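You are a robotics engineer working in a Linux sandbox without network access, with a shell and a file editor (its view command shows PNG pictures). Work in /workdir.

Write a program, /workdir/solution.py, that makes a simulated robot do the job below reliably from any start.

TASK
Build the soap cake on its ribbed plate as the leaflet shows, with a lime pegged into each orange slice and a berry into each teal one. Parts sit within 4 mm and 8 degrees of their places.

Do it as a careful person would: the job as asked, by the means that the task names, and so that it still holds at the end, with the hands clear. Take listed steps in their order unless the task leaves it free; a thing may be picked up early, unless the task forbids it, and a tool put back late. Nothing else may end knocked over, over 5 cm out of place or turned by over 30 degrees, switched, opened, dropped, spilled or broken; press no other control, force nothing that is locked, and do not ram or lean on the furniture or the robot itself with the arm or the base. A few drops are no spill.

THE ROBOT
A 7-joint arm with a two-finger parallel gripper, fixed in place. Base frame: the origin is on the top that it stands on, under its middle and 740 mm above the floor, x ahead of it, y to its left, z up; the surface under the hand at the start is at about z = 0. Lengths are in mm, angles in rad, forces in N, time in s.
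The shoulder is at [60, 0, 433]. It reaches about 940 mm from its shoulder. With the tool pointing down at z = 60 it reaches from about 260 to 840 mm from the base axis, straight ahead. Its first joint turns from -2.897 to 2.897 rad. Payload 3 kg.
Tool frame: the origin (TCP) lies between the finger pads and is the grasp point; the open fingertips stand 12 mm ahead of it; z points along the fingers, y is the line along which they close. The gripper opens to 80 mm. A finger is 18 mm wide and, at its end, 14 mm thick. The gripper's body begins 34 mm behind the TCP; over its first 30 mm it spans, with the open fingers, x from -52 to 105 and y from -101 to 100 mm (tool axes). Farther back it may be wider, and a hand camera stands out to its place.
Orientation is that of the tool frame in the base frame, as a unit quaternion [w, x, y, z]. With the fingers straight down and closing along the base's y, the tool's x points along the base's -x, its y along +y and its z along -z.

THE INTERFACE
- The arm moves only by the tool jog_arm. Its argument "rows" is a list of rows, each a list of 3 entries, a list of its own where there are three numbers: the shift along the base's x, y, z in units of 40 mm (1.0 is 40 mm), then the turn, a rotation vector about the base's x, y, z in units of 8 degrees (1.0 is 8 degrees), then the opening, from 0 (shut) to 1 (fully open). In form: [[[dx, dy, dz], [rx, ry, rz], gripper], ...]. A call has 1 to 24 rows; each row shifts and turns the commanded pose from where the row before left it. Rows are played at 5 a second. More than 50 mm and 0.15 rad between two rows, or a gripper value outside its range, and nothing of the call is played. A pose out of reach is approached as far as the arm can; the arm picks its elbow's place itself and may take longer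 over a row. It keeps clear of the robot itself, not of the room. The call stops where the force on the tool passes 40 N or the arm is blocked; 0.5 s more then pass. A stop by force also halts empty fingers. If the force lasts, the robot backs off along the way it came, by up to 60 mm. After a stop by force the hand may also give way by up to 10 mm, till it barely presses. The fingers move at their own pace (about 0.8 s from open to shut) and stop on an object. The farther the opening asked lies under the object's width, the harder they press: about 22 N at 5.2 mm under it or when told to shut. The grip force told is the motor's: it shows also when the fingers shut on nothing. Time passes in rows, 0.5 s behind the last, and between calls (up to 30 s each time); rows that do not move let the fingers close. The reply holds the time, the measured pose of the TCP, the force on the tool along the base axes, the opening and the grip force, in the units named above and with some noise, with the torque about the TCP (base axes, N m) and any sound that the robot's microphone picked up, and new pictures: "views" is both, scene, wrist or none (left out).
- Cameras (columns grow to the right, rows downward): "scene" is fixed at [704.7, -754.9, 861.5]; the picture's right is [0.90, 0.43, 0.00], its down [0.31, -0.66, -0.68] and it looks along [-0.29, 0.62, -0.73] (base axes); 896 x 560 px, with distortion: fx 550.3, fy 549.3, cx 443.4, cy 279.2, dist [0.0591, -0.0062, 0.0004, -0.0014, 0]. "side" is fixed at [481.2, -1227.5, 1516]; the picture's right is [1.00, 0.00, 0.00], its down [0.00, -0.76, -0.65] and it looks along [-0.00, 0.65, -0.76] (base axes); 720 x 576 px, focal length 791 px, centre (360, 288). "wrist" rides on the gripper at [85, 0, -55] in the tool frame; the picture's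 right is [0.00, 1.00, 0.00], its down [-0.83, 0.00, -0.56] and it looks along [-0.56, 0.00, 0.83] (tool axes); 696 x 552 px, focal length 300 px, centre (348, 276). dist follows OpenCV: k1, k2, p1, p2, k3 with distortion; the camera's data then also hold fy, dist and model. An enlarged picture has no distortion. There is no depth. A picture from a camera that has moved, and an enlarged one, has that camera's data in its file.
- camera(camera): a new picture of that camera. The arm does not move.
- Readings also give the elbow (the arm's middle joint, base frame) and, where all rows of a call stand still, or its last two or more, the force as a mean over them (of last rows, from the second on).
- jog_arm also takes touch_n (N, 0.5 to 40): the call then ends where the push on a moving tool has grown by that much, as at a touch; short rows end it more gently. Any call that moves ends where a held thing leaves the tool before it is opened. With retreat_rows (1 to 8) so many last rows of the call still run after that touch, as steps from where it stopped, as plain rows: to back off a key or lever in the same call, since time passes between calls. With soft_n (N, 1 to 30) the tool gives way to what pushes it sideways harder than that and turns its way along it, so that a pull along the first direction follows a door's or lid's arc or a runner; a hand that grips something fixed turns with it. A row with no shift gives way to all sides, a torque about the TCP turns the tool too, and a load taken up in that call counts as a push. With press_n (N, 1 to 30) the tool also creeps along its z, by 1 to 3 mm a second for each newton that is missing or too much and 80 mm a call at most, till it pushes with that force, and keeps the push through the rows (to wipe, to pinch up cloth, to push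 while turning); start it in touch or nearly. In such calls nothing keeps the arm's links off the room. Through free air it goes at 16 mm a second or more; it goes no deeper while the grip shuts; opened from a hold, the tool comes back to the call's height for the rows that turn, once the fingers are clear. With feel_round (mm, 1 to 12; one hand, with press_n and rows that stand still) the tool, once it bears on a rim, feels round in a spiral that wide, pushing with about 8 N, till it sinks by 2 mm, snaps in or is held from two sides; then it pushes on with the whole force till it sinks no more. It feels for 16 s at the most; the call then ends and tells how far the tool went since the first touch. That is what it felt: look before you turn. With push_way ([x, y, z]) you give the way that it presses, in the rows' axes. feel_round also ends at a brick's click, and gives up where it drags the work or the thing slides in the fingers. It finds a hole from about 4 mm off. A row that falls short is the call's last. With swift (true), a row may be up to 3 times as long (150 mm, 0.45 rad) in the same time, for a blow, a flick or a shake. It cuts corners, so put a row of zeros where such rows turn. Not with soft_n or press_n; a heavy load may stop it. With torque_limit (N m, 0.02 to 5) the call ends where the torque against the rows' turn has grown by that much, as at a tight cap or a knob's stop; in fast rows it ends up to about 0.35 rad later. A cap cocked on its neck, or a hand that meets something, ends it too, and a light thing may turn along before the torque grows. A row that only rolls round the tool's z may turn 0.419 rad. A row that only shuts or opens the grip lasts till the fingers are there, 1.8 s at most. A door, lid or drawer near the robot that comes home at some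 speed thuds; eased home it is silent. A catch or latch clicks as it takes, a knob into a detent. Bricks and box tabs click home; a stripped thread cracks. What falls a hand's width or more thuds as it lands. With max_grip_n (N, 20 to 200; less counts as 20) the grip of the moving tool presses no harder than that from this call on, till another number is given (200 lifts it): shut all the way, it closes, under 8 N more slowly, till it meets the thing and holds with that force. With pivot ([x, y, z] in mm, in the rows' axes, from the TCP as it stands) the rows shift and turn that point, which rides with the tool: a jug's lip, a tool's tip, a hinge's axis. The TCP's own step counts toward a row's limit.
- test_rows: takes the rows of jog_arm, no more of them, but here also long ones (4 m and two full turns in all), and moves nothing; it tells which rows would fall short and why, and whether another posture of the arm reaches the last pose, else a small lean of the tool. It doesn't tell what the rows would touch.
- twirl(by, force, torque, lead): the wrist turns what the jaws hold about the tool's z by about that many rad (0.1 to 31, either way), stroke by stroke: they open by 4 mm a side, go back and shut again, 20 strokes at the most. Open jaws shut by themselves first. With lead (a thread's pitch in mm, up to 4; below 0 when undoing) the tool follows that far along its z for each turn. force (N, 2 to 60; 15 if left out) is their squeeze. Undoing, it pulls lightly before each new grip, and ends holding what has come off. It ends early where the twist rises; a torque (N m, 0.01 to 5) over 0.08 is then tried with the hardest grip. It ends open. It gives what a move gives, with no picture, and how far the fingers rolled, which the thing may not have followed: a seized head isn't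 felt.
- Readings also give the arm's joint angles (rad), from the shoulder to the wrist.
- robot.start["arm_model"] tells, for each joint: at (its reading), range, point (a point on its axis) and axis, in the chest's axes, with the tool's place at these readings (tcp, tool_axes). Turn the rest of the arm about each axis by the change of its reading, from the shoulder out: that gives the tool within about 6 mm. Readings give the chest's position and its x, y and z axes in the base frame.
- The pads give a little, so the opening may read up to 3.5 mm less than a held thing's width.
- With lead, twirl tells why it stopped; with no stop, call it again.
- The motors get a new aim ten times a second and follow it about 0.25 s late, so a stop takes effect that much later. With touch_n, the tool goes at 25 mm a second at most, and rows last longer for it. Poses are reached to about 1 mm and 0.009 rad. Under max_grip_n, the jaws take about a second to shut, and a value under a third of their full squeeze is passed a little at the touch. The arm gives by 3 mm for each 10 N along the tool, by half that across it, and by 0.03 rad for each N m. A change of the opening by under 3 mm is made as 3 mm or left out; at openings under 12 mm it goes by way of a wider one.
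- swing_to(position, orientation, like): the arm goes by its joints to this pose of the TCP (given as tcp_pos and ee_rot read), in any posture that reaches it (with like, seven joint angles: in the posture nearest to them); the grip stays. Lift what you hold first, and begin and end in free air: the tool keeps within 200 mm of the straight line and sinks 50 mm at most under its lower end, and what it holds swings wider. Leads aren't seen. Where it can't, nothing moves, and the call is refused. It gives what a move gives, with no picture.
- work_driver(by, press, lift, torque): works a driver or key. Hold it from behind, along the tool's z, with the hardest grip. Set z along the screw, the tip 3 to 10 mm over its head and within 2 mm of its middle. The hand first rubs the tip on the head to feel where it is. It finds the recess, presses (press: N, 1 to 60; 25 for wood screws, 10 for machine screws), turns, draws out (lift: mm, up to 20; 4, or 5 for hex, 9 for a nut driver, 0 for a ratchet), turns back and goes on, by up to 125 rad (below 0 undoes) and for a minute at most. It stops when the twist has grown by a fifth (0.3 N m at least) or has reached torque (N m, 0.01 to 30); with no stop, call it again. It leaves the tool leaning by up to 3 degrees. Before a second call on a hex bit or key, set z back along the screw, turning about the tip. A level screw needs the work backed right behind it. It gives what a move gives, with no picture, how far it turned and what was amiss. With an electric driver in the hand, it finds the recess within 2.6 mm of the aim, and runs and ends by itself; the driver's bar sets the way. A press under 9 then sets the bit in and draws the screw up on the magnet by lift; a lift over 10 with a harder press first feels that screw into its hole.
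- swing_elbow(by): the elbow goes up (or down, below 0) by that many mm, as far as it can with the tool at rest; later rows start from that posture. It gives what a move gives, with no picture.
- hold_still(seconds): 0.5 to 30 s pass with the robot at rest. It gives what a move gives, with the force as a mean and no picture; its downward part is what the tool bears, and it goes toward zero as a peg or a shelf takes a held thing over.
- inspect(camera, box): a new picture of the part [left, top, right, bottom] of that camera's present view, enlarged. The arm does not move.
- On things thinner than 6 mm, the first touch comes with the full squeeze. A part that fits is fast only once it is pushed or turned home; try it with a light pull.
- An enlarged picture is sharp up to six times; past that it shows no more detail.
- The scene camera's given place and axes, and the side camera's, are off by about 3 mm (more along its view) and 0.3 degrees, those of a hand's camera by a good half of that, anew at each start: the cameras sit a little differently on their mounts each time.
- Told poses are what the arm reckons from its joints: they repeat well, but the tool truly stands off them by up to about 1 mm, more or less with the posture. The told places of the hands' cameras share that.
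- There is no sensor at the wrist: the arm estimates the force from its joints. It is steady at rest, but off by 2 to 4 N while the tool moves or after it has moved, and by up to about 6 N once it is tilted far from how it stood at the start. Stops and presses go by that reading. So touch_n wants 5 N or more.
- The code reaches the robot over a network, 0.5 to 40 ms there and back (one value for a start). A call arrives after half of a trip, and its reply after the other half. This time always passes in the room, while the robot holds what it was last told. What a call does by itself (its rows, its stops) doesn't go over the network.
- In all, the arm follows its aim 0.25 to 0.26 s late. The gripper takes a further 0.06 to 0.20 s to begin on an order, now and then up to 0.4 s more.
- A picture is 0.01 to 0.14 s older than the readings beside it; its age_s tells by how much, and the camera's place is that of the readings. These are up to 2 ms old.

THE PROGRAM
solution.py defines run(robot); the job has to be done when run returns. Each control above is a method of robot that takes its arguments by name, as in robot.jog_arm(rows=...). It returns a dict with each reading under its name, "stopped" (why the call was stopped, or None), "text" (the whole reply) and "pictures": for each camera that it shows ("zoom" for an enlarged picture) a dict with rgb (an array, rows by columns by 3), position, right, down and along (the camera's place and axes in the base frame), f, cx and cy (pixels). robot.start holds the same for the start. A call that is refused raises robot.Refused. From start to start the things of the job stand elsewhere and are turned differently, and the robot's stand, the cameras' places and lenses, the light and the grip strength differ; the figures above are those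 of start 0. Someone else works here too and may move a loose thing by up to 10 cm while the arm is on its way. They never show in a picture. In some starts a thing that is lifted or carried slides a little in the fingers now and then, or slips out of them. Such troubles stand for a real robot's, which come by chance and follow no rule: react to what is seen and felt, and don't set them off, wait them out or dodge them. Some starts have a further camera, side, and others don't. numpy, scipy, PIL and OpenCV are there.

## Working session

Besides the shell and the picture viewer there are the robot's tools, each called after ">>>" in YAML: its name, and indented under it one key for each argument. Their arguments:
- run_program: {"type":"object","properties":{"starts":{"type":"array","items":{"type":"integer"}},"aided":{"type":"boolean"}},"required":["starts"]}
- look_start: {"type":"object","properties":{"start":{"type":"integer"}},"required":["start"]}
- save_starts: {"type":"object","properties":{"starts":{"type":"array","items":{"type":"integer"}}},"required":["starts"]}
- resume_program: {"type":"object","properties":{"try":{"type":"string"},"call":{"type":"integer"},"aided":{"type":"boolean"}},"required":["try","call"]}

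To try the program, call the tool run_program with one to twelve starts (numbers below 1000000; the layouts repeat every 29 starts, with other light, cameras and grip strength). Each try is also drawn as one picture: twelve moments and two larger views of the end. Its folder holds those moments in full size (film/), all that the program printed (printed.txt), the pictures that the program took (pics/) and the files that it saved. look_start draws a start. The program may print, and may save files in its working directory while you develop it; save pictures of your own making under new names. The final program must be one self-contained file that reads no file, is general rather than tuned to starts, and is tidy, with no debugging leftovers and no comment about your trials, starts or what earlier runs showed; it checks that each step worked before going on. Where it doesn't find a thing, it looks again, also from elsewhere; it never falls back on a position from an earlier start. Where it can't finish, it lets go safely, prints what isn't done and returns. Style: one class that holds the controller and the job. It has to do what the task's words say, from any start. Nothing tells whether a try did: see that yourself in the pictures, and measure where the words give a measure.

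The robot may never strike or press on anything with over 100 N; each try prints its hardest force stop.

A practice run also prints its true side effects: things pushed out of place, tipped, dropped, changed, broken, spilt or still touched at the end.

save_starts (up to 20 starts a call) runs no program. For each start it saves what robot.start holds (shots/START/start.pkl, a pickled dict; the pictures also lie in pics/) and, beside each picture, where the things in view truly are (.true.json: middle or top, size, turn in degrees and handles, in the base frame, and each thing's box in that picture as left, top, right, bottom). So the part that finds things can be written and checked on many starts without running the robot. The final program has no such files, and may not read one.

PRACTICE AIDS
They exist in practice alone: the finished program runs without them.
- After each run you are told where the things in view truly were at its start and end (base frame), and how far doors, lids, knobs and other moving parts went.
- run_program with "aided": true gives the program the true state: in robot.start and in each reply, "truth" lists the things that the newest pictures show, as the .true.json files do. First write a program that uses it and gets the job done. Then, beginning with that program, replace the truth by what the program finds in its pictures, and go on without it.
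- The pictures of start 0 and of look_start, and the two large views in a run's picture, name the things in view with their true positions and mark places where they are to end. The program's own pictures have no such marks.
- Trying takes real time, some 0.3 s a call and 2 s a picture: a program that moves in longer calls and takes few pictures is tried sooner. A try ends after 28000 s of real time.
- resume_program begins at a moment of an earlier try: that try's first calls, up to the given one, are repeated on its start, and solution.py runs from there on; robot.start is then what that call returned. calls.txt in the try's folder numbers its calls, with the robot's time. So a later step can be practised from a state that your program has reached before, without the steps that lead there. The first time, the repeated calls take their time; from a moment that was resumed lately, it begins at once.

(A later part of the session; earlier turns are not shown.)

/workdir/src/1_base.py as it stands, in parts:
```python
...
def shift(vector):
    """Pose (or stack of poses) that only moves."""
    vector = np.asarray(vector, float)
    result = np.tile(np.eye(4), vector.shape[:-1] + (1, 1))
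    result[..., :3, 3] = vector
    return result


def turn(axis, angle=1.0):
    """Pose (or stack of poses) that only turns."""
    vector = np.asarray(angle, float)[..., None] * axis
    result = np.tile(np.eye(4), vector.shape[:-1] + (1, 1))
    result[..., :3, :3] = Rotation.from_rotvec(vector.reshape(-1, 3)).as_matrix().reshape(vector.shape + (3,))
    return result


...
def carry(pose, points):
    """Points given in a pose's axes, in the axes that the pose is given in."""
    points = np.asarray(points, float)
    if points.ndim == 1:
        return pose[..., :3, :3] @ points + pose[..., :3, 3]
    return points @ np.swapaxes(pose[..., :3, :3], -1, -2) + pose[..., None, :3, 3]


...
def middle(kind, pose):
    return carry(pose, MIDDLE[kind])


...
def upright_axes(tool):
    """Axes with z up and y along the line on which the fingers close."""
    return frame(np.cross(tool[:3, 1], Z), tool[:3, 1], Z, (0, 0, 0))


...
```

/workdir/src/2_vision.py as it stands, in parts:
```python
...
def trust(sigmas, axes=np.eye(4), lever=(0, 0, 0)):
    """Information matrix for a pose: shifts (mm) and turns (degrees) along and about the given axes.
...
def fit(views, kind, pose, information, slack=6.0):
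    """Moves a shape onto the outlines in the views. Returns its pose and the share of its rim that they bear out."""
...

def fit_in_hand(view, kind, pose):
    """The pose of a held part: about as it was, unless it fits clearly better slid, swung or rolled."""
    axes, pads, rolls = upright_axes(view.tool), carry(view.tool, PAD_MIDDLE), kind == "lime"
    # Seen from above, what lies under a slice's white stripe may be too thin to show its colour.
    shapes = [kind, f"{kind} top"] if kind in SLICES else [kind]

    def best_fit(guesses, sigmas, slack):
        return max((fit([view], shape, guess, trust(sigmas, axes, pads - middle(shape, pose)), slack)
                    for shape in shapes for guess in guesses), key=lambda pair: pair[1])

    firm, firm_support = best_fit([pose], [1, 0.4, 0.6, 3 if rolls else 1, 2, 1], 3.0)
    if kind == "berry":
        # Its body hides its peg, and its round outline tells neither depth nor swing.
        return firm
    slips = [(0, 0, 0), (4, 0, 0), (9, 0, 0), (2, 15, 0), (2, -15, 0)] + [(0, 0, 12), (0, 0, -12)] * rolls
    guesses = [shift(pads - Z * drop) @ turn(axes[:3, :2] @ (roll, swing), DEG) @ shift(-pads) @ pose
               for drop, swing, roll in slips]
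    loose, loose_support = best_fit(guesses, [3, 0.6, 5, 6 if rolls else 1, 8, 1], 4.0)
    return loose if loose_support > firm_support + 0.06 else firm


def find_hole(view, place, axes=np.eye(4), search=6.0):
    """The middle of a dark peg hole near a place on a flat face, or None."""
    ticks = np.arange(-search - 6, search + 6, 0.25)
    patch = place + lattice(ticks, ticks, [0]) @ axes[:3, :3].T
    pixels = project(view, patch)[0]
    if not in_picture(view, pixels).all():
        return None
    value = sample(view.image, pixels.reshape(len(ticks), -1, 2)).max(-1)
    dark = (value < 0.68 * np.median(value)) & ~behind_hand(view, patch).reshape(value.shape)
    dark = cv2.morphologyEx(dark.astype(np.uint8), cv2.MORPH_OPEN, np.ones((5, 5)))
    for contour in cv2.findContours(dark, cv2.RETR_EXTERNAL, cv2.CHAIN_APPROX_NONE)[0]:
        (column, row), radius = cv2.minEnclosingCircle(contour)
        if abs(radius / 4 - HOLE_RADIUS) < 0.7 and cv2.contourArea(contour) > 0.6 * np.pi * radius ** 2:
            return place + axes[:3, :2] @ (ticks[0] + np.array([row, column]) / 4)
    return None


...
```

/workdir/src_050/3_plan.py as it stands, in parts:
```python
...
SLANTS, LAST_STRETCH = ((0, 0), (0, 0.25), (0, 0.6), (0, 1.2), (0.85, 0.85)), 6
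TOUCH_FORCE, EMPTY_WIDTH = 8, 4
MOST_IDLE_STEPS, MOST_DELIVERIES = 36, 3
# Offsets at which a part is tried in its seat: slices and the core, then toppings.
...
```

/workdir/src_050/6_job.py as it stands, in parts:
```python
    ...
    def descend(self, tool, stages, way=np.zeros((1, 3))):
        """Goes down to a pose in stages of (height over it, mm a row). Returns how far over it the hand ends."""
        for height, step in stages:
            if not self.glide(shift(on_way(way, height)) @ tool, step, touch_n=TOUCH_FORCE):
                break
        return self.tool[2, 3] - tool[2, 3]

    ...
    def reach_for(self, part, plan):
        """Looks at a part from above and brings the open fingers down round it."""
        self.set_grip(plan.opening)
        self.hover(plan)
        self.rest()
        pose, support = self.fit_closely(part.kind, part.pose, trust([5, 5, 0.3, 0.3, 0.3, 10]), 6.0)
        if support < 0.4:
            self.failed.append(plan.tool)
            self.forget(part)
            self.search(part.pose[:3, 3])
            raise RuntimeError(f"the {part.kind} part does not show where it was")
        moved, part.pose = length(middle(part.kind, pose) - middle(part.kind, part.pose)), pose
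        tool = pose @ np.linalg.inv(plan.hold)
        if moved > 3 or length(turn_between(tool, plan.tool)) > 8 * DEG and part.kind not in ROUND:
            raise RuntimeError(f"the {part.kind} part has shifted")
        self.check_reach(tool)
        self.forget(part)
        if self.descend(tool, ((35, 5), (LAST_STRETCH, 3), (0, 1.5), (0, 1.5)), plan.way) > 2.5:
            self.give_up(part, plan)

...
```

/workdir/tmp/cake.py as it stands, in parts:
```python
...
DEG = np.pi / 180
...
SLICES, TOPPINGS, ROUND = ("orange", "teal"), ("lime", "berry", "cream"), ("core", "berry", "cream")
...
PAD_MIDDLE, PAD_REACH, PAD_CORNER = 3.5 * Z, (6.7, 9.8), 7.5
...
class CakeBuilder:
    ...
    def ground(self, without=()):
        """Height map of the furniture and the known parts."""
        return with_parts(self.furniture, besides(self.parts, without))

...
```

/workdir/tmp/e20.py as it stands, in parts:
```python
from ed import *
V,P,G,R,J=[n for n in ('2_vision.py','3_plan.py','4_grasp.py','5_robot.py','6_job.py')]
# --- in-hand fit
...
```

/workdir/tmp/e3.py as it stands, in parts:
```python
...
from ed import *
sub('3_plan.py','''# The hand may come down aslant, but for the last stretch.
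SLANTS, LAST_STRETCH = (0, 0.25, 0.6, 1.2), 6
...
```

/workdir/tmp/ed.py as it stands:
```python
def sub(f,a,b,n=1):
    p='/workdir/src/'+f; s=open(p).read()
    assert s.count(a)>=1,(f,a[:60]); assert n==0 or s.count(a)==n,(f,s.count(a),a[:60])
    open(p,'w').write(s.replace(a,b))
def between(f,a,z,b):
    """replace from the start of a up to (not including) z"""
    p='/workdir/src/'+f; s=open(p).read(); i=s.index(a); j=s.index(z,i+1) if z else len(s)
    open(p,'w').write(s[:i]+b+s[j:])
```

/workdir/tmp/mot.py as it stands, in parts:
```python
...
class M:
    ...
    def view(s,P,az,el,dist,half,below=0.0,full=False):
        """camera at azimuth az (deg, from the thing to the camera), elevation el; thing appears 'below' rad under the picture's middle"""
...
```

```bash
cd /workdir/tmp; cat > e1.py <<'E'
from ed import *
between('2_vision.py','def fit_in_hand','def find_hole','''def fit_in_hand(view, kind, pose):
    """The pose of a held part: about as it was, unless it fits clearly better slid, swung or rolled."""
    axes, pads, rolls = upright_axes(view.tool), carry(view.tool, PAD_MIDDLE), kind == "lime"

    def best_fit(shapes, guesses, sigmas, slack):
        return max((fit([view], shape, guess, trust(sigmas, axes, pads - middle(shape, pose)), slack)
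                    for shape in shapes for guess in guesses), key=lambda pair: pair[1])

    # Seen from above, what lies under a slice's white stripe may be too thin to show its colour.
    looks = [kind, f"{kind} top"] if kind in SLICES else [kind]
    firm, firm_support = best_fit(looks, [pose], [1, 0.4, 0.6, 3 if rolls else 1, 2, 1], 3.0)
    if kind == "berry":
        # Its body hides its peg, and its round outline tells neither depth nor swing.
        return firm
    slips = [(0, 0, 0), (4, 0, 0), (9, 0, 0), (2, 15, 0), (2, -15, 0)] + [(0, 0, 12), (0, 0, -12)] * rolls
    guesses = [shift(pads - Z * drop) @ turn(axes[:3, :2] @ (roll, swing), DEG) @ shift(-pads) @ pose
               for drop, swing, roll in slips]
    loose, loose_support = best_fit([kind], guesses, [3, 0.6, 5, 6 if rolls else 1, 8, 1], 4.0)
    return loose if loose_support > firm_support + 0.06 else firm


''')
sub('6_job.py','''        if self.descend(tool, ((35, 5), (LAST_STRETCH, 3), (0, 1.5), (0, 1.5)), plan.way) > 2.5:
''','''        deeper = TIP_BITE * (part.kind == "lime" and plan.width > 24 and plan.grasps is None)
        if self.descend(tool, ((35, 5), (LAST_STRETCH, 3), (0, 1.5), (-deeper, 1.5)), plan.way) > 2.5:
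''')
sub('3_plan.py','''TOUCH_FORCE, EMPTY_WIDTH = 8, 4
''','''# The pads barely reach a lime's tips, so for these the fingers sink this much more and may graze the ground.
TIP_BITE = 1.8
TOUCH_FORCE, EMPTY_WIDTH = 8, 4
''')
E
python e1.py; sh build.sh; python lint.py; cd ..; cat solution.py; grep -n "SHAPES\b" src/*.py | grep -v "SHAPES\[" 
```

```text
unused ['run', '__init__']
1879 lines
import sys; sys.path.insert(0,'/workdir/tmp')
from dev_run import run
src/1_base.py:121:SHAPES = {
src/1_base.py:133:CORNERS = {kind: np.concatenate(pieces) for kind, pieces in SHAPES.items()}
src/1_base.py:135:REACH = {kind: length(CORNERS[kind] - MIDDLE[kind]).max() for kind in SHAPES}
```

>>> run_program:
  starts: [253,254,255,256,257,258,259,260,261,262,263,264]

```text
start 253: the program ran to its end; ended at 1316 s after 994 calls; force stops 0; side effects: none; picture: runs/051_start253/film.png
truly, at the start (base frame, mm): lemongrass soap slice middle [346.0, 239.0, 20.0], turned 48.0 degrees; pegged soap lime middle [167.0, -37.0, 16.0], turned 78.0 degrees; mint soap slice middle [456.0, 446.0, 20.0], turned -50.0 degrees; soap berry middle [293.0, 148.0, 17.0], turned -37.0 degrees; lemongrass soap slice middle [754.0, 177.0, 29.0], turned 146.0 degrees; pegged soap lime middle [246.0, 62.0, 8.0], turned 155.0 degrees; mint soap slice middle [601.0, 284.0, 29.0], turned 151.0 degrees; soap berry middle [501.0, -67.0, 26.0], turned -9.0 degrees; lemongrass soap slice middle [840.0, 333.0, 25.0], turned 171.0 degrees; pegged soap lime middle [506.0, -144.0, 25.0], turned 97.0 degrees; mint soap slice middle [605.0, -18.0, 29.0], turned 32.0 degrees; soap berry middle [385.0, -211.0, 26.0], turned 114.0 degrees; lemongrass soap slice middle [645.0, 157.0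, 29.0], turned 49.0 degrees; pegged soap lime middle [473.0, -131.0, 16.0], turned -68.0 degrees; mint soap slice middle [667.0, 246.0, 29.0], turned 135.0 degrees; soap berry middle [404.0, -3.0, 26.0], turned -96.0 degrees
truly, at the end (base frame, mm): lemongrass soap slice middle [505.0, 47.0, 45.0], turned -45.0 degrees; pegged soap lime middle [423.0, 128.0, 69.0], turned -135.0 degrees; mint soap slice middle [466.0, 30.0, 45.0], turned -90.0 degrees; soap berry middle [467.0, 26.0, 70.0], turned -123.0 degrees; lemongrass soap slice middle [426.0, 127.0, 45.0], turned 135.0 degrees; pegged soap lime middle [425.0, 44.0, 69.0], turned 135.0 degrees; mint soap slice middle [409.0, 86.0, 45.0], turned -179.0 degrees; soap berry middle [465.0, 145.0, 70.0], turned 78.0 degrees; lemongrass soap slice middle [505.0, 126.0, 45.0], turned 45.0 degrees; pegged soap lime middle [507.0, 45.0, 69.0], turned -136.0 degrees; mint soap slice middle [522.0, 86.0, 45.0], turned 0.0 degrees; soap berry middle [407.0, 86.0, 70.0], turned 150.0 degrees; lemongrass soap slice middle [426.0, 46.0, 45.0], turned -135.0 degrees; pegged soap lime middle [507.0, 128.0, 69.0], turned -45.0 degrees; mint soap slice middle [465.0, 143.0, 45.0], turned 90.0 degrees; soap berry middle [524.0, 86.0, 70.0], turned -125.0 degrees
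382MB 1133s 1 setbacks; The cake is complete.

start 254: the program ran to its end; ended at 1247 s after 942 calls; force stops 1, the hardest at 40 N; side effects: none; picture: runs/051_start254/film.png
truly, at the start (base frame, mm): lemongrass soap slice middle [551.0, 233.0, 29.0], turned -42.0 degrees; pegged soap lime middle [356.0, 26.0, 16.0], turned -39.0 degrees; mint soap slice middle [732.0, 439.0, 25.0], turned -79.0 degrees; soap berry middle [199.0, -127.0, 26.0], turned 128.0 degrees; lemongrass soap slice middle [880.0, 240.0, 29.0], turned 152.0 degrees; pegged soap lime middle [214.0, 6.0, 14.0], turned -44.0 degrees; mint soap slice middle [605.0, 413.0, 27.0], turned -168.0 degrees; soap berry middle [486.0, -152.0, 26.0], turned 69.0 degrees; lemongrass soap slice middle [802.0, 154.0, 29.0], turned -44.0 degrees; pegged soap lime middle [327.0, -88.0, 29.0], turned -135.0 degrees; mint soap slice middle [697.0, 125.0, 29.0], turned 172.0 degrees; soap berry middle [378.0, -208.0, 26.0], turned -78.0 degrees; lemongrass soap slice middle [648.0, 219.0, 29.0], turned 49.0 degrees; pegged soap lime middle [430.0, -59.0, 25.0], turned 24.0 degrees; mint soap slice middle [718.0, 271.0, 29.0], turned 149.0 degrees; soap berry middle [505.0, -93.0, 26.0], turned -98.0 degrees
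truly, at the end (base frame, mm): lemongrass soap slice middle [425.0, 46.0, 45.0], turned -136.0 degrees; pegged soap lime middle [423.0, 45.0, 69.0], turned -45.0 degrees; mint soap slice middle [465.0, 30.0, 45.0], turned -90.0 degrees; soap berry middle [465.0, 27.0, 70.0], turned -154.0 degrees; lemongrass soap slice middle [504.0, 47.0, 45.0], turned -45.0 degrees; pegged soap lime middle [507.0, 127.0, 69.0], turned -45.0 degrees; mint soap slice middle [409.0, 86.0, 45.0], turned -179.0 degrees; soap berry middle [465.0, 145.0, 70.0], turned 132.0 degrees; lemongrass soap slice middle [425.0, 126.0, 45.0], turned 136.0 degrees; pegged soap lime middle [424.0, 128.0, 69.0], turned -134.0 degrees; mint soap slice middle [521.0, 86.0, 45.0], turned 1.0 degrees; soap berry middle [406.0, 85.0, 70.0], turned -23.0 degrees; lemongrass soap slice middle [505.0, 126.0, 45.0], turned 46.0 degrees; pegged soap lime middle [507.0, 45.0, 69.0], turned 44.0 degrees; mint soap slice middle [465.0, 143.0, 45.0], turned 90.0 degrees; soap berry middle [524.0, 86.0, 70.0], turned -83.0 degrees
345MB 1081s 4 setbacks; The cake is complete.

start 255: the program ran to its end; ended at 1251 s after 968 calls; force stops 0; side effects: none; picture: runs/051_start255/film.png
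truly, at the start (base frame, mm): lemongrass soap slice middle [450.0, 277.0, 23.0], turned -140.0 degrees; pegged soap lime middle [235.0, 8.0, 25.0], turned -123.0 degrees; mint soap slice middle [375.0, 205.0, 23.0], turned -116.0 degrees; soap berry middle [228.0, 101.0, 9.0], turned 43.0 degrees; lemongrass soap slice middle [767.0, 216.0, 29.0], turned 135.0 degrees; pegged soap lime middle [236.0, -76.0, 25.0], turned -127.0 degrees; mint soap slice middle [592.0, 399.0, 26.0], turned 27.0 degrees; soap berry middle [641.0, -19.0, 26.0], turned -124.0 degrees; lemongrass soap slice middle [812.0, 397.0, 29.0], turned 12.0 degrees; pegged soap lime middle [532.0, -60.0, 25.0], turned -129.0 degrees; mint soap slice middle [703.0, 152.0, 29.0], turned 135.0 degrees; soap berry middle [322.0, -92.0, 30.0], turned -135.0 degrees; lemongrass soap slice middle [676.0, 254.0, 29.0], turned -97.0 degrees; pegged soap lime middle [440.0, 28.0, 16.0], turned 134.0 degrees; mint soap slice middle [823.0, 165.0, 29.0], turned 123.0 degrees; soap berry middle [488.0, -163.0, 26.0], turned 110.0 degrees
truly, at the end (base frame, mm): lemongrass soap slice middle [540.0, 82.0, 45.0], turned -45.0 degrees; pegged soap lime middle [458.0, 163.0, 69.0], turned -135.0 degrees; mint soap slice middle [500.0, 178.0, 45.0], turned 91.0 degrees; soap berry middle [501.0, 62.0, 70.0], turned 158.0 degrees; lemongrass soap slice middle [460.0, 161.0, 45.0], turned 135.0 degrees; pegged soap lime middle [542.0, 80.0, 69.0], turned -135.0 degrees; mint soap slice middle [445.0, 122.0, 45.0], turned 180.0 degrees; soap berry middle [500.0, 180.0, 70.0], turned -27.0 degrees; lemongrass soap slice middle [541.0, 160.0, 45.0], turned 45.0 degrees; pegged soap lime middle [459.0, 80.0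, 69.0], turned -46.0 degrees; mint soap slice middle [501.0, 65.0, 45.0], turned -89.0 degrees; soap berry middle [558.0, 122.0, 70.0], turned -111.0 degrees; lemongrass soap slice middle [461.0, 82.0, 45.0], turned -135.0 degrees; pegged soap lime middle [543.0, 162.0, 69.0], turned 135.0 degrees; mint soap slice middle [555.0, 122.0, 45.0], turned 0.0 degrees; soap berry middle [441.0, 121.0, 70.0], turned 105.0 degrees
382MB 1055s 2 setbacks; The cake is complete.

start 256: the program ran to its end; ended at 952 s after 687 calls; force stops 0; side effects: none; picture: runs/051_start256/film.png
truly, at the start (base frame, mm): lemongrass soap slice middle [205.0, 355.0, 29.0], turned -180.0 degrees; mint soap slice middle [174.0, 437.0, 29.0], turned 2.0 degrees; soap berry middle [177.0, -97.0, 26.0], turned 36.0 degrees; lemongrass soap slice middle [467.0, 531.0, 29.0], turned 2.0 degrees; pegged soap lime middle [257.0, -144.0, 25.0], turned -158.0 degrees; mint soap slice middle [172.0, 592.0, 29.0], turned -35.0 degrees; soap berry middle [442.0, 287.0, 26.0], turned 174.0 degrees; lemongrass soap slice middle [311.0, 488.0, 29.0], turned -6.0 degrees; pegged soap lime middle [391.0, 65.0, 25.0], turned 73.0 degrees; mint soap slice middle [432.0, 403.0, 29.0], turned -72.0 degrees; soap berry middle [456.0, -46.0, 26.0], turned -88.0 degrees; lemongrass soap slice middle [285.0, 347.0, 29.0], turned 57.0 degrees; pegged soap lime middle [423.0, 222.0, 25.0], turned -179.0 degrees; mint soap slice middle [316.0, 632.0, 24.0], turned -7.0 degrees; soap berry middle [443.0, -2.0, 26.0], turned 151.0 degrees; round rose soap middle [387.0, 535.0, 38.0], turned -90.0 degrees
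truly, at the end (base frame, mm): lemongrass soap slice middle [212.0, 190.0, 45.0], turned 180.0 degrees; pegged soap lime middle [169.0, 8.0, 16.0], turned 132.0 degrees; mint soap slice middle [228.0, 230.0, 45.0], turned 135.0 degrees; soap berry middle [177.0, -97.0, 26.0], turned 36.0 degrees; lemongrass soap slice middle [324.0, 191.0, 45.0], turned 0.0 degrees; pegged soap lime middle [268.0, 134.0, 69.0], turned -1.0 degrees; mint soap slice middle [307.0, 230.0, 45.0], turned 44.0 degrees; soap berry middle [442.0, 287.0, 26.0], turned 174.0 degrees; lemongrass soap slice middle [268.0, 246.0, 45.0], turned 89.0 degrees; pegged soap lime middle [268.0, 249.0, 69.0], turned 179.0 degrees; mint soap slice middle [307.0, 152.0, 45.0], turned -45.0 degrees; soap berry middle [456.0, -46.0, 26.0], turned -88.0 degrees; lemongrass soap slice middle [268.0, 135.0, 45.0], turned -90.0 degrees; pegged soap lime middle [327.0, 191.0, 69.0], turned 90.0 degrees; mint soap slice middle [228.0, 151.0, 45.0], turned -135.0 degrees; soap berry middle [443.0, -2.0, 26.0], turned 151.0 degrees
333MB 907s 6 setbacks; CUT

start 257: the program ran to its end; ended at 953 s after 709 calls; force stops 0; side effects: none; picture: runs/051_start257/film.png
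truly, at the start (base frame, mm): lemongrass soap slice middle [310.0, -485.0, 24.0], turned -42.0 degrees; pegged soap lime middle [-6.0, -187.0, 16.0], turned 150.0 degrees; mint soap slice middle [244.0, -644.0, 29.0], turned 57.0 degrees; soap berry middle [-42.0, -280.0, 26.0], turned -16.0 degrees; lemongrass soap slice middle [224.0, -815.0, 25.0], turned 138.0 degrees; pegged soap lime middle [93.0, -255.0, 16.0], turned 33.0 degrees; mint soap slice middle [447.0, -476.0, 20.0], turned -110.0 degrees; soap berry middle [-45.0, -587.0, 26.0], turned -8.0 degrees; lemongrass soap slice middle [100.0, -778.0, 29.0], turned 20.0 degrees; pegged soap lime middle [-125.0, -506.0, 25.0], turned -168.0 degrees; mint soap slice middle [47.0, -597.0, 29.0], turned 45.0 degrees; soap berry middle [-300.0, -188.0, 26.0], turned -104.0 degrees; lemongrass soap slice middle [111.0, -544.0, 29.0], turned -37.0 degrees; pegged soap lime middle [-247.0, -354.0, 25.0], turned -135.0 degrees; mint soap slice middle [175.0, -596.0, 29.0], turned 45.0 degrees; soap berry middle [-146.0, -382.0, 26.0], turned -10.0 degrees
truly, at the end (base frame, mm): lemongrass soap slice middle [55.0, -354.0, 45.0], turned 45.0 degrees; pegged soap lime middle [-25.0, -352.0, 69.0], turned -134.0 degrees; mint soap slice middle [-41.0, -395.0, 45.0], turned -179.0 degrees; soap berry middle [16.0, -336.0, 70.0], turned -63.0 degrees; lemongrass soap slice middle [54.0, -433.0, 45.0], turned -45.0 degrees; pegged soap lime middle [56.0, -353.0, 69.0], turned 135.0 degrees; mint soap slice middle [15.0, -450.0, 45.0], turned -90.0 degrees; soap berry middle [15.0, -452.0, 70.0], turned 12.0 degrees; lemongrass soap slice middle [-24.0, -354.0, 45.0], turned 135.0 degrees; pegged soap lime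 middle [-26.0, -437.0, 69.0], turned -45.0 degrees; mint soap slice middle [72.0, -394.0, 45.0], turned 0.0 degrees; soap berry middle [74.0, -393.0, 70.0], turned -20.0 degrees; lemongrass soap slice middle [-24.0, -435.0, 45.0], turned -134.0 degrees; pegged soap lime middle [56.0, -434.0, 69.0], turned 46.0 degrees; mint soap slice middle [15.0, -338.0, 45.0], turned 90.0 degrees; soap berry middle [-43.0, -395.0, 70.0], turned -84.0 degrees
331MB 932s 0 setbacks; The cake is complete.

start 258: the program ran to its end; ended at 595 s after 488 calls; force stops 0; side effects: none; picture: runs/051_start258/film.png
truly, at the start (base frame, mm): lemongrass soap slice middle [515.0, 272.0, 29.0], turned 142.0 degrees; pegged soap lime middle [262.0, 80.0, 16.0], turned 43.0 degrees; mint soap slice middle [438.0, 387.0, 20.0], turned 36.0 degrees; soap berry middle [210.0, 54.0, 17.0], turned -161.0 degrees; lemongrass soap slice middle [784.0, 146.0, 29.0], turned -13.0 degrees; pegged soap lime middle [173.0, -12.0, 16.0], turned 114.0 degrees; mint soap slice middle [695.0, 471.0, 26.0], turned 53.0 degrees; soap berry middle [402.0, -27.0, 26.0], turned 142.0 degrees; lemongrass soap slice middle [749.0, 333.0, 29.0], turned -84.0 degrees; pegged soap lime middle [540.0, -78.0, 25.0], turned -164.0 degrees; mint soap slice middle [620.0, 25.0, 29.0], turned 135.0 degrees; soap berry middle [310.0, -227.0, 26.0], turned -85.0 degrees; lemongrass soap slice middle [603.0, 182.0, 29.0], turned 135.0 degrees; pegged soap lime middle [457.0, -195.0, 25.0], turned -70.0 degrees; mint soap slice middle [667.0, 246.0, 29.0], turned 135.0 degrees; soap berry middle [421.0, -167.0, 26.0], turned -154.0 degrees
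truly, at the end (base frame, mm): lemongrass soap slice middle [504.0, 125.0, 45.0], turned 46.0 degrees; pegged soap lime middle [262.0, 80.0, 16.0], turned 43.0 degrees; mint soap slice middle [465.0, 31.0, 45.0], turned -90.0 degrees; soap berry middle [210.0, 54.0, 17.0], turned -161.0 degrees; lemongrass soap slice middle [505.0, 47.0, 45.0], turned -45.0 degrees; pegged soap lime middle [173.0, -12.0, 16.0], turned 114.0 degrees; mint soap slice middle [765.0, 540.0, 20.0], turned 38.0 degrees; soap berry middle [402.0, -27.0, 26.0], turned 142.0 degrees; lemongrass soap slice middle [426.0, 47.0, 45.0], turned -135.0 degrees; pegged soap lime middle [540.0, -78.0, 25.0], turned -164.0 degrees; mint soap slice middle [465.0, 142.0, 45.0], turned 90.0 degrees; soap berry middle [310.0, -227.0, 26.0], turned -85.0 degrees; lemongrass soap slice middle [426.0, 126.0, 45.0], turned 136.0 degrees; pegged soap lime middle [457.0, -195.0, 25.0], turned -70.0 degrees; mint soap slice middle [410.0, 86.0, 45.0], turned -179.0 degrees; soap berry middle [421.0, -167.0, 26.0], turned -154.0 degrees
328MB 525s 7 setbacks; CUT

start 259: the program ran to its end; ended at 1194 s after 905 calls; force stops 0; side effects: none; picture: runs/051_start259/film.png
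truly, at the start (base frame, mm): lemongrass soap slice middle [491.0, 343.0, 20.0], turned 52.0 degrees; pegged soap lime middle [427.0, 213.0, 25.0], turned 135.0 degrees; mint soap slice middle [585.0, 286.0, 29.0], turned -42.0 degrees; soap berry middle [200.0, 45.0, 9.0], turned 50.0 degrees; lemongrass soap slice middle [826.0, 172.0, 29.0], turned -135.0 degrees; pegged soap lime middle [182.0, -29.0, 14.0], turned -43.0 degrees; mint soap slice middle [713.0, 414.0, 29.0], turned -136.0 degrees; soap berry middle [593.0, -62.0, 26.0], turned 80.0 degrees; lemongrass soap slice middle [693.0, 222.0, 29.0], turned -154.0 degrees; pegged soap lime middle [477.0, -138.0, 25.0], turned -53.0 degrees; mint soap slice middle [739.0, 109.0, 29.0], turned -143.0 degrees; soap berry middle [267.0, -177.0, 26.0], turned -46.0 degrees; lemongrass soap slice middle [603.0, 182.0, 29.0], turned 135.0 degrees; pegged soap lime middle [518.0, -68.0, 25.0], turned -157.0 degrees; mint soap slice middle [812.0, 349.0, 27.0], turned 70.0 degrees; soap berry middle [581.0, -19.0, 26.0], turned 29.0 degrees
truly, at the end (base frame, mm): lemongrass soap slice middle [427.0, 47.0, 45.0], turned -134.0 degrees; pegged soap lime middle [424.0, 128.0, 69.0], turned 45.0 degrees; mint soap slice middle [521.0, 85.0, 45.0], turned 0.0 degrees; soap berry middle [524.0, 85.0, 70.0], turned -16.0 degrees; lemongrass soap slice middle [505.0, 125.0, 45.0], turned 45.0 degrees; pegged soap lime middle [507.0, 127.0, 69.0], turned -45.0 degrees; mint soap slice middle [466.0, 142.0, 45.0], turned 90.0 degrees; soap berry middle [406.0, 86.0, 70.0], turned 119.0 degrees; lemongrass soap slice middle [505.0, 46.0, 45.0], turned -46.0 degrees; pegged soap lime middle [507.0, 45.0, 69.0],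 turned 45.0 degrees; mint soap slice middle [466.0, 31.0, 45.0], turned -91.0 degrees; soap berry middle [466.0, 28.0, 70.0], turned 116.0 degrees; lemongrass soap slice middle [426.0, 126.0, 45.0], turned 135.0 degrees; pegged soap lime middle [425.0, 46.0, 69.0], turned -45.0 degrees; mint soap slice middle [409.0, 87.0, 45.0], turned -180.0 degrees; soap berry middle [466.0, 144.0, 70.0], turned -63.0 degrees
343MB 1079s 1 setbacks; The cake is complete.

start 260: the program ran to its end; ended at 1068 s after 843 calls; force stops 0; side effects: none; picture: runs/051_start260/film.png
truly, at the start (base frame, mm): lemongrass soap slice middle [531.0, 378.0, 29.0], turned -175.0 degrees; pegged soap lime middle [195.0, 86.0, 16.0], turned 167.0 degrees; mint soap slice middle [613.0, 558.0, 20.0], turned -77.0 degrees; soap berry middle [274.0, 167.0, 17.0], turned 179.0 degrees; lemongrass soap slice middle [767.0, 287.0, 29.0], turned 135.0 degrees; pegged soap lime middle [221.0, -45.0, 25.0], turned 100.0 degrees; mint soap slice middle [644.0, 435.0, 29.0], turned 39.0 degrees; soap berry middle [507.0, 87.0, 18.0], turned -46.0 degrees; lemongrass soap slice middle [870.0, 257.0, 29.0], turned 124.0 degrees; pegged soap lime middle [542.0, -16.0, 25.0], turned -70.0 degrees; mint soap slice middle [600.0, 86.0, 29.0], turned -162.0 degrees; soap berry middle [379.0, -140.0, 26.0], turned 16.0 degrees; lemongrass soap slice middle [724.0, 195.0, 29.0], turned -61.0 degrees; pegged soap lime middle [509.0, -64.0, 25.0], turned -135.0 degrees; mint soap slice middle [702.0, 352.0, 29.0], turned 135.0 degrees; soap berry middle [415.0, -35.0, 30.0], turned -135.0 degrees
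truly, at the end (base frame, mm): lemongrass soap slice middle [461.0, 232.0, 45.0], turned 136.0 degrees; pegged soap lime middle [459.0, 233.0, 69.0], turned -135.0 degrees; mint soap slice middle [501.0, 249.0, 45.0], turned 89.0 degrees; soap berry middle [441.0, 192.0, 70.0], turned 100.0 degrees; lemongrass soap slice middle [460.0, 153.0, 45.0], turned -135.0 degrees; pegged soap lime middle [542.0, 150.0, 69.0], turned -135.0 degrees; mint soap slice middle [556.0, 193.0, 45.0], turned 0.0 degrees; soap berry middle [501.0, 252.0, 70.0], turned -14.0 degrees; lemongrass soap slice middle [541.0, 232.0, 45.0], turned 45.0 degrees; pegged soap lime middle [543.0, 234.0, 69.0], turned 135.0 degrees; mint soap slice middle [444.0, 193.0, 45.0], turned 180.0 degrees; soap berry middle [500.0, 134.0, 70.0], turned 173.0 degrees; lemongrass soap slice middle [540.0, 152.0, 45.0], turned -45.0 degrees; pegged soap lime middle [458.0, 152.0, 69.0], turned -45.0 degrees; mint soap slice middle [500.0, 137.0, 45.0], turned -90.0 degrees; soap berry middle [558.0, 193.0, 70.0], turned -131.0 degrees
343MB 953s 1 setbacks; The cake is complete.

start 261: the program ran to its end; ended at 875 s after 691 calls; force stops 0; side effects: none; picture: runs/051_start261/film.png
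truly, at the start (base frame, mm): lemongrass soap slice middle [356.0, -244.0, 20.0], turned -48.0 degrees; pegged soap lime middle [662.0, -393.0, 25.0], turned 97.0 degrees; mint soap slice middle [255.0, 36.0, 29.0], turned -135.0 degrees; soap berry middle [486.0, -264.0, 26.0], turned -119.0 degrees; lemongrass soap slice middle [276.0, 327.0, 20.0], turned -155.0 degrees; pegged soap lime middle [540.0, -380.0, 16.0], turned 126.0 degrees; mint soap slice middle [226.0, -166.0, 20.0], turned -84.0 degrees; soap berry middle [650.0, -9.0, 26.0], turned 175.0 degrees; lemongrass soap slice middle [277.0, 140.0, 29.0], turned -67.0 degrees; pegged soap lime middle [639.0, -115.0, 25.0], turned -31.0 degrees; mint soap slice middle [453.0, 144.0, 29.0], turned 12.0 degrees; soap berry middle [827.0, -177.0, 26.0], turned 0.0 degrees; lemongrass soap slice middle [402.0, 43.0, 29.0], turned -155.0 degrees; pegged soap lime middle [700.0, -83.0, 25.0], turned 70.0 degrees; mint soap slice middle [194.0, 230.0, 26.0], turned 152.0 degrees; soap berry middle [529.0, 38.0, 26.0], turned 38.0 degrees
truly, at the end (base frame, mm): lemongrass soap slice middle [440.0, -141.0, 45.0], turned -134.0 degrees; pegged soap lime middle [520.0, -142.0, 69.0], turned 44.0 degrees; mint soap slice middle [424.0, -101.0, 45.0], turned 180.0 degrees; soap berry middle [481.0, -42.0, 70.0], turned -144.0 degrees; lemongrass soap slice middle [519.0, -61.0, 45.0], turned 46.0 degrees; pegged soap lime middle [520.0, -58.0, 69.0], turned 135.0 degrees; mint soap slice middle [481.0, -157.0, 45.0], turned -90.0 degrees; soap berry middle [422.0, -101.0, 70.0], turned 143.0 degrees; lemongrass soap slice middle [440.0, -62.0, 45.0], turned 135.0 degrees; pegged soap lime middle [439.0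, -143.0, 69.0], turned -45.0 degrees; mint soap slice middle [535.0, -101.0, 45.0], turned 0.0 degrees; soap berry middle [538.0, -101.0, 70.0], turned -133.0 degrees; lemongrass soap slice middle [519.0, -140.0, 45.0], turned -46.0 degrees; pegged soap lime middle [439.0, -61.0, 69.0], turned -135.0 degrees; mint soap slice middle [481.0, -44.0, 45.0], turned 90.0 degrees; soap berry middle [481.0, -160.0, 70.0], turned -91.0 degrees
342MB 732s 0 setbacks; The cake is complete.

start 262: the program ran to its end; ended at 1102 s after 889 calls; force stops 0; side effects: none; picture: runs/051_start262/film.png
truly, at the start (base frame, mm): lemongrass soap slice middle [553.0, 213.0, 29.0], turned -68.0 degrees; pegged soap lime middle [175.0, 11.0, 16.0], turned -42.0 degrees; mint soap slice middle [444.0, 281.0, 23.0], turned -107.0 degrees; soap berry middle [201.0, 78.0, 9.0], turned -30.0 degrees; lemongrass soap slice middle [865.0, 212.0, 29.0], turned 43.0 degrees; pegged soap lime middle [173.0, -67.0, 25.0], turned -178.0 degrees; mint soap slice middle [577.0, 405.0, 24.0], turned -98.0 degrees; soap berry middle [409.0, -30.0, 26.0], turned -124.0 degrees; lemongrass soap slice middle [838.0, 332.0, 25.0], turned 155.0 degrees; pegged soap lime middle [483.0, -93.0, 25.0], turned -171.0 degrees; mint soap slice middle [664.0, 134.0, 29.0], turned -123.0 degrees; soap berry middle [368.0, -258.0, 26.0], turned -160.0 degrees; lemongrass soap slice middle [627.0, -15.0, 29.0], turned -45.0 degrees; pegged soap lime middle [533.0, -51.0, 25.0], turned -126.0 degrees; mint soap slice middle [738.0, 176.0, 29.0], turned -128.0 degrees; soap berry middle [496.0, -145.0, 26.0], turned 52.0 degrees
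truly, at the end (base frame, mm): lemongrass soap slice middle [427.0, 47.0, 45.0], turned -135.0 degrees; pegged soap lime middle [424.0, 129.0, 69.0], turned 50.0 degrees; mint soap slice middle [410.0, 86.0, 45.0], turned -179.0 degrees; soap berry middle [525.0, 87.0, 70.0], turned 57.0 degrees; lemongrass soap slice middle [426.0, 127.0, 45.0], turned 135.0 degrees; pegged soap lime middle [508.0, 45.0, 69.0], turned -135.0 degrees; mint soap slice middle [466.0, 31.0, 45.0], turned -90.0 degrees; soap berry middle [467.0, 145.0, 70.0], turned -99.0 degrees; lemongrass soap slice middle [506.0, 47.0, 45.0], turned -45.0 degrees; pegged soap lime middle [426.0, 45.0, 69.0], turned -45.0 degrees; mint soap slice middle [522.0, 87.0, 45.0], turned 0.0 degrees; soap berry middle [466.0, 28.0, 70.0], turned -179.0 degrees; lemongrass soap slice middle [505.0, 126.0, 45.0], turned 45.0 degrees; pegged soap lime middle [508.0, 128.0, 69.0], turned -44.0 degrees; mint soap slice middle [466.0, 143.0, 45.0], turned 90.0 degrees; soap berry middle [408.0, 86.0, 70.0], turned 51.0 degrees
340MB 1012s 2 setbacks; The cake is complete.

start 263: the program ran to its end; ended at 1309 s after 960 calls; force stops 0; side effects: none; picture: runs/051_start263/film.png
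truly, at the start (base frame, mm): lemongrass soap slice middle [356.0, 219.0, 20.0], turned 63.0 degrees; pegged soap lime middle [161.0, -78.0, 25.0], turned 150.0 degrees; mint soap slice middle [776.0, 401.0, 24.0], turned -76.0 degrees; soap berry middle [209.0, -104.0, 26.0], turned -165.0 degrees; lemongrass soap slice middle [801.0, 114.0, 29.0], turned -132.0 degrees; pegged soap lime middle [224.0, -189.0, 25.0], turned 26.0 degrees; mint soap slice middle [578.0, 402.0, 24.0], turned 36.0 degrees; soap berry middle [503.0, -60.0, 26.0], turned 41.0 degrees; lemongrass soap slice middle [884.0, 212.0, 29.0], turned 28.0 degrees; pegged soap lime middle [445.0, -151.0, 16.0], turned -52.0 degrees; mint soap slice middle [641.0, 114.0, 29.0], turned 57.0 degrees; soap berry middle [395.0, -223.0, 26.0], turned 14.0 degrees; lemongrass soap slice middle [603.0, 182.0, 29.0], turned 135.0 degrees; pegged soap lime middle [465.0, -133.0, 25.0], turned 35.0 degrees; mint soap slice middle [691.0, 212.0, 29.0], turned -80.0 degrees; soap berry middle [554.0, 1.0, 26.0], turned 103.0 degrees
truly, at the end (base frame, mm): lemongrass soap slice middle [505.0, 46.0, 45.0], turned -45.0 degrees; pegged soap lime middle [426.0, 128.0, 69.0], turned -135.0 degrees; mint soap slice middle [410.0, 86.0, 45.0], turned -180.0 degrees; soap berry middle [524.0, 85.0, 70.0], turned 148.0 degrees; lemongrass soap slice middle [427.0, 126.0, 45.0], turned 135.0 degrees; pegged soap lime middle [508.0, 44.0, 69.0], turned 45.0 degrees; mint soap slice middle [522.0, 86.0, 45.0], turned 0.0 degrees; soap berry middle [466.0, 145.0, 70.0], turned 117.0 degrees; lemongrass soap slice middle [427.0, 47.0, 45.0], turned -135.0 degrees; pegged soap lime middle [425.0, 45.0, 69.0],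 turned 135.0 degrees; mint soap slice middle [466.0, 143.0, 45.0], turned 89.0 degrees; soap berry middle [466.0, 28.0, 70.0], turned 127.0 degrees; lemongrass soap slice middle [505.0, 126.0, 45.0], turned 45.0 degrees; pegged soap lime middle [508.0, 128.0, 69.0], turned 137.0 degrees; mint soap slice middle [466.0, 31.0, 45.0], turned -90.0 degrees; soap berry middle [406.0, 86.0, 70.0], turned 114.0 degrees
350MB 1173s 3 setbacks; The cake is complete.

start 264: the program ran to its end; ended at 942 s after 740 calls; force stops 0; side effects: none; picture: runs/051_start264/film.png
truly, at the start (base frame, mm): lemongrass soap slice middle [464.0, 287.0, 24.0], turned 52.0 degrees; pegged soap lime middle [531.0, 220.0, 25.0], turned 87.0 degrees; mint soap slice middle [594.0, 410.0, 25.0], turned -39.0 degrees; soap berry middle [237.0, 117.0, 9.0], turned -137.0 degrees; lemongrass soap slice middle [877.0, 203.0, 29.0], turned 20.0 degrees; pegged soap lime middle [318.0, 139.0, 16.0], turned 81.0 degrees; mint soap slice middle [695.0, 433.0, 29.0], turned 164.0 degrees; soap berry middle [366.0, -48.0, 30.0], turned -135.0 degrees; lemongrass soap slice middle [789.0, 369.0, 27.0], turned 13.0 degrees; pegged soap lime middle [474.0, -168.0, 25.0], turned 173.0 degrees; mint soap slice middle [710.0, 85.0, 29.0], turned 133.0 degrees; soap berry middle [346.0, -267.0, 26.0], turned -51.0 degrees; lemongrass soap slice middle [603.0, 182.0, 29.0], turned 135.0 degrees; pegged soap lime middle [509.0, -98.0, 25.0], turned -7.0 degrees; mint soap slice middle [666.0, 246.0, 29.0], turned 135.0 degrees; soap berry middle [587.0, -7.0, 26.0], turned 108.0 degrees
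truly, at the end (base frame, mm): lemongrass soap slice middle [505.0, 126.0, 45.0], turned 45.0 degrees; pegged soap lime middle [507.0, 128.0, 69.0], turned 135.0 degrees; mint soap slice middle [465.0, 30.0, 45.0], turned -91.0 degrees; soap berry middle [465.0, 27.0, 70.0], turned 24.0 degrees; lemongrass soap slice middle [425.0, 46.0, 45.0], turned -135.0 degrees; pegged soap lime middle [424.0, 127.0, 69.0], turned 45.0 degrees; mint soap slice middle [464.0, 143.0, 45.0], turned 90.0 degrees; soap berry middle [407.0, 86.0, 70.0], turned -158.0 degrees; lemongrass soap slice middle [425.0, 126.0, 45.0], turned 135.0 degrees; pegged soap lime middle [507.0, 45.0, 69.0], turned 45.0 degrees; mint soap slice middle [410.0, 87.0, 45.0], turned -179.0 degrees; soap berry middle [524.0, 87.0, 70.0], turned 5.0 degrees; lemongrass soap slice middle [504.0, 47.0, 45.0], turned -45.0 degrees; pegged soap lime middle [424.0, 45.0, 69.0], turned -45.0 degrees; mint soap slice middle [521.0, 86.0, 45.0], turned 1.0 degrees; soap berry middle [465.0, 145.0, 70.0], turned 149.0 degrees
371MB 874s 0 setbacks; The cake is complete.
```

```bash
cd /workdir/tmp; python lg.py 051 | cut -c1-200 | head -70; python holds.py 051 | grep lime
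```

```text
== 051_start253
   124 rec lime [186.6 -21.5 34.9] t93 h5 sup 0.01 n3 #12
   124 survey 17 plate [465.3 86.6] corr [-2.7 2.9 -3.3] gains [1.1 1.1 1.2]
   124 SEARCH [505. 47. 0.] {'lime': 1}
   163 rec lime [ 472.2 -130.9 17.2] t91 h95 sup 0.94 n3 #19
 163 PICK berry [404.5 -3.3 26.9] t179 h71 cost 0.5 w20/30 [405. -3. 24.] lean 1 cam 1 sl -0 -> [650. 67. 42.] t179 l1 1s #20 call 163
   215 rec berry [651.1 67.3 26.8] t180 h-103 sup 0.85 n3 #24
 585 PICK lime [ 472.2 -130.9 17.2] t91 h95 cost 7.8 w46/54 [ 475. -131. 23.] lean 1 cam -1 sl -0 -> [507. 128. 53.] t10 l80 4s #91 call 472
   617 stopped swing_to the held thing left the tool; the commanded pose is now the measured one [-3.5, 0.2, -1.9]
   625 SEARCH [508. 118. 194.] {'lime': 1}
   648 rec lime [573. 193.9 16.7] t93 h-110 sup 1.03 n3 #94
   648 ### Setback: the lime part slipped out of the fingers.
 665 PICK lime [573. 193.9 16.7] t93 h-110 cost 1.3 w32/46 [573. 194. 24.] lean 3 cam 2 sl 2 -> [581. 276. 18.] t94 l2 9s #104 call 527
   725 rec lime [570.2 287.5 17. ] t94 h-89 sup 1.09 n3 #108
 800 PICK lime [246. 62. 8.3] t85 h-25 cost 5.3 w32/58 [243. 64. 16.] lean 15 cam 15 sl 1 way [ 43. -24.] -> [570. 271. 18.] t94 l35 39s #121 call 623
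   833 fit check_load lime #123 d [-0.5 -0.2 0.2] r [ 5.2 0.2 -0.9] sup 0.90
   861 rec lime [568.5 289. 15.8] t99 h-69 sup 1.01 n3 #125
 861 PICK lime [568.5 289. 15.8] t99 h-69 cost 8.0 w46/72 [569. 290. 24.] lean 9 cam -9 sl -0 -> [424. 128. 53.] t10 l80 2s #126 call 660
   880 fit check_load lime #128 d [-0.2 -0.1 0.4] r [-0. 4.9 -0.3] sup 0.95
 931 PICK lime [ 505.5 -143.4 25.6] t0 h-83 cost 6.7 w17/23 [ 504. -143. 45.] lean 17 cam 17 sl -0 -> [507. 46. 52.] t0 l17 3s #138 call 717
   961 hole measure_holes #142 None
 971 PICK lime [167.5 -36.4 16.6] t0 h-102 cost 6.0 w12/38 [184. -40. 35.] lean 30 cam -30 sl 0 way [109. -23.] -> [424. 129. 53.] t0 l30 3s #144 call
   1014 fit check_load lime #147 d [ 0.3 -1.4 -0.2] r [ 4.8 -1.3 -1.9] sup 0.72
   1019 descend [414. 138. 88.] lean 28 cam -27 sl 7 to -0.7 short 12.0 err [ 0.8 -0.2] 0.3deg F [-1.8 1.2 -1.4] STOP
   1021 fit check_load lime #149 d [-0.8 -1.6 -0.6] r [ 5.5 -2.3 -2.2] sup 0.63
   1024 descend [415. 137. 88.] lean 28 cam -24 sl 13 to -0.7 short 12.6 err [1. 0.7] 0.1deg F [-2.1 1.3 -0.4] STOP
   1029 descend [412. 139. 87.] lean 28 cam -23 sl 15 to -0.7 short 3.6 err [0.6 1.1] 0.5deg F [-0.6 0.9 -0.4] 
 1049 PICK berry [651.1 67.3 26.8] t180 h-103 cost 3.2 w20/34 [653. 73. 26.] lean 52 cam 52 sl -0 -> [558. 299. 19.] t90 l37 9s #161 call 796
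   1111 rec berry [569.4 284.6 19. ] t90 h98 sup 0.99 n3 #165
 1111 PICK berry [569.4 284.6 19. ] t90 h98 cost 3.3 w20/46 [576. 278. 26.] lean 30 cam -30 sl -0 -> [524. 86. 53.] t0 l60 1s #166 call 837
   1128 fit check_load berry #168 d [0.4 0.1 0.2] r [-0.1 0.1 -0. ] sup 0.34
   1136 hole measure_holes #170 None
 1265 PICK cream [ 249.1 -209.1 31.1] t0 h3 cost 0.5 w32/58 [ 249. -209. 35.] lean 0 cam 0 sl -0 -> [465. 88. 71.] t0 l0 1s #199 call 955
   1316 ### The cake is complete.
== 051_start254
   92 rec orange [879.7 239.6 28.6] t0 h152 sup 0.52 n3 #1
   92 survey 16 plate [465.2 86. ] corr [0.2 2.2 0.4] gains [0.8 0.8 0.8]
   92 SEARCH [506. 45. 0.] {'orange': 2}
   127 rec orange [551.2 233.3 29.2] t0 h-42 sup 0.61 n3 #17
   127 rec orange [648.4 218.9 29.1] t0 h49 sup 0.33 n3 #18
   127 ### Setback: not found yet: orange.
 127 PICK lime [356.2 24.6 17. ] t93 h-37 cost 5.2 w31/37 [350. 24. 25.] lean 4 cam 4 sl -1 -> [ 309. -308. 17.] t93 l4 2s #19 call 131
   178 rec lime [ 325.2 -310.9 16.6] t93 h124 sup 1.04 n3 #23
 262 PICK orange [551.2 233.3 29.2] t0 h-42 cost 0.0 w53/79 [551. 233. 37.] lean 0 cam 0 sl 0 -> [426. 46. 25.] t0 l0 1s #34 call 229
   293 SEARCH [705. 242. 0.] {'orange': 1}
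   314 rec orange [653.5 221.7 30. ] t19 h176 sup 0.25 n3 #39
   314 ### Setback: not found yet: orange.
   314 SEARCH [ 306. -152. 0.] {'orange': 1}
   334 ### Setback: not found yet: orange.
   334 SEARCH [365. 187. 0.] {'orange': 1}
   375 rec orange [705.1 -6.7 51.8] t70 h142 sup 0.11 n3 #40
   375 rec orange [648. 219.1 28.6] t0 h49 sup 0.37 n5 #41
   375 ### Setback: not found yet: orange.
   375 SEARCH [646. -97. 0.] {'orange': 1}
   408 rec orange [648.1 219.3 28.8] t0 h49 sup 0.56 n3 #42
 408 PICK orange [648.1 219.3 28.8] t0 h49 cost 0.6 w53/67 [648. 219. 46.] lean 0 cam 0 sl -0 -> [505. 126. 25.] t0 l0 3s #43 call 335
   420 fit reach_for orange #44 d [ 0.5 -0.3 0.3] r [-0. 0.1 -0.1] sup 0.59
 459 PICK teal [731.6 439.5 24.8] t21 h-79 cost 5.9 w53/79 [735. 443. 47.] lean 23 cam 21 sl 8 -> [409. 86. 25.] t0 l41 2s #52 call 372
   516 rec teal [559.8 270.3 28.9] t0 h135 sup 0.98 n3 #56
 750 PICK lime [214.5 4.6 14. ] t123 h-45 cost 10.7 w31/41 [225. 9. 25.] lean 15 cam 1 sl 15 way [ 97. -23.] -> [619. 247. 18.] t94 l28 28s #99 call 5
   779 descend to -1.8 short 1.0 err [0.4 1.2] 0.4deg F [ 0.1 -0.5 2.9] STOP
   815 rec lime [628.6 235.7 17. ] t91 h61 sup 1.01 n3 #103
 1137 PICK berry [ 198.8 -126.8 25.8] t0 h-8 cost 1.5 w20/34 [ 200. -127. 35.] lean 15 cam 15 sl -0 -> [465. 27. 53.] t0 l15 12s #167 call 864
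   1174 stopped jog_arm stopped in row 10: the force on the tool passed its limit at 40 N (the readings are from after the stop); the commanded pose is now the measured one
 1197 PICK cream [ 254.7 -162.9 31.2] t0 h-0 cost 2.7 w32/38 [ 255. -163. 35.] lean 7 cam 7 sl 0 -> [465. 86. 71.] t0 l8 3s #182 call 905
   1247 ### The cake is complete.
== 051_start255
   135 rec lime [251.4 -50.9 49.6] t13 h62 sup 0.16 n3 #13
   135 survey 17 plate [500. 120.7] corr [ 1.2 3. -0.4] gains [1.1 1.1 1.2]
   135 SEARCH [539. 81. 0.] {'lime': 1}
lime faces t0 {'ok': 43}
lime peg t0 {'missed': 1}
lime peg t90 {'ok': 8}
lime tips standing d10 {'ok': 1}
lime tips standing d11 {'ok': 2}
lime tips t90 {'slipped': 3, 'ok': 7}
051 256 836 lime 0 28 18.8 55 0 [ 5.2 -1.9 19.9] missed 0.8
051 253 585 lime 91 46 7.8 1 -0 [ 2.8 -0.1  5.8] slipped 45.8
051 255 705 lime 93 46 6.7 11 0 [ 0.9 -1.4  7.4] slipped 45.8
051 255 753 lime 92 46 6.6 12 -0 [-1.6 -0.6  7.4] slipped 45.8
051 260 736 lime 0 46 3.9 23 -0 [ 1.  -0.5  8.1] ok 45.9
051 262 688 lime 0 46 6.9 28 0 [ 7.4 -0.2  4.8] ok 45.8
051 263 891 lime 0 46 10.0 40 5 [ 4.9 -3.4  4.6] ok 45.4Traceback (most recent call last):
  File "/workdir/tmp/lg.py", line 47, in <module>
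    for f in ([f'/workdir/runs/{a[0]}_start{s}/log.txt' for s in a[1:]] or sorted(glob.glob(f'/workdir/runs/{a[0]}_start*/log.txt'))): show(f)
                                                                                                                                       ~~~~^^^
  File "/workdir/tmp/lg.py", line 36, in show
    print('==',f.split('/')[-2]); print('\n'.join(out[:MAX]))
                                  ~~~~~^^^^^^^^^^^^^^^^^^^^^^
BrokenPipeError: [Errno 32] Broken pipe
```

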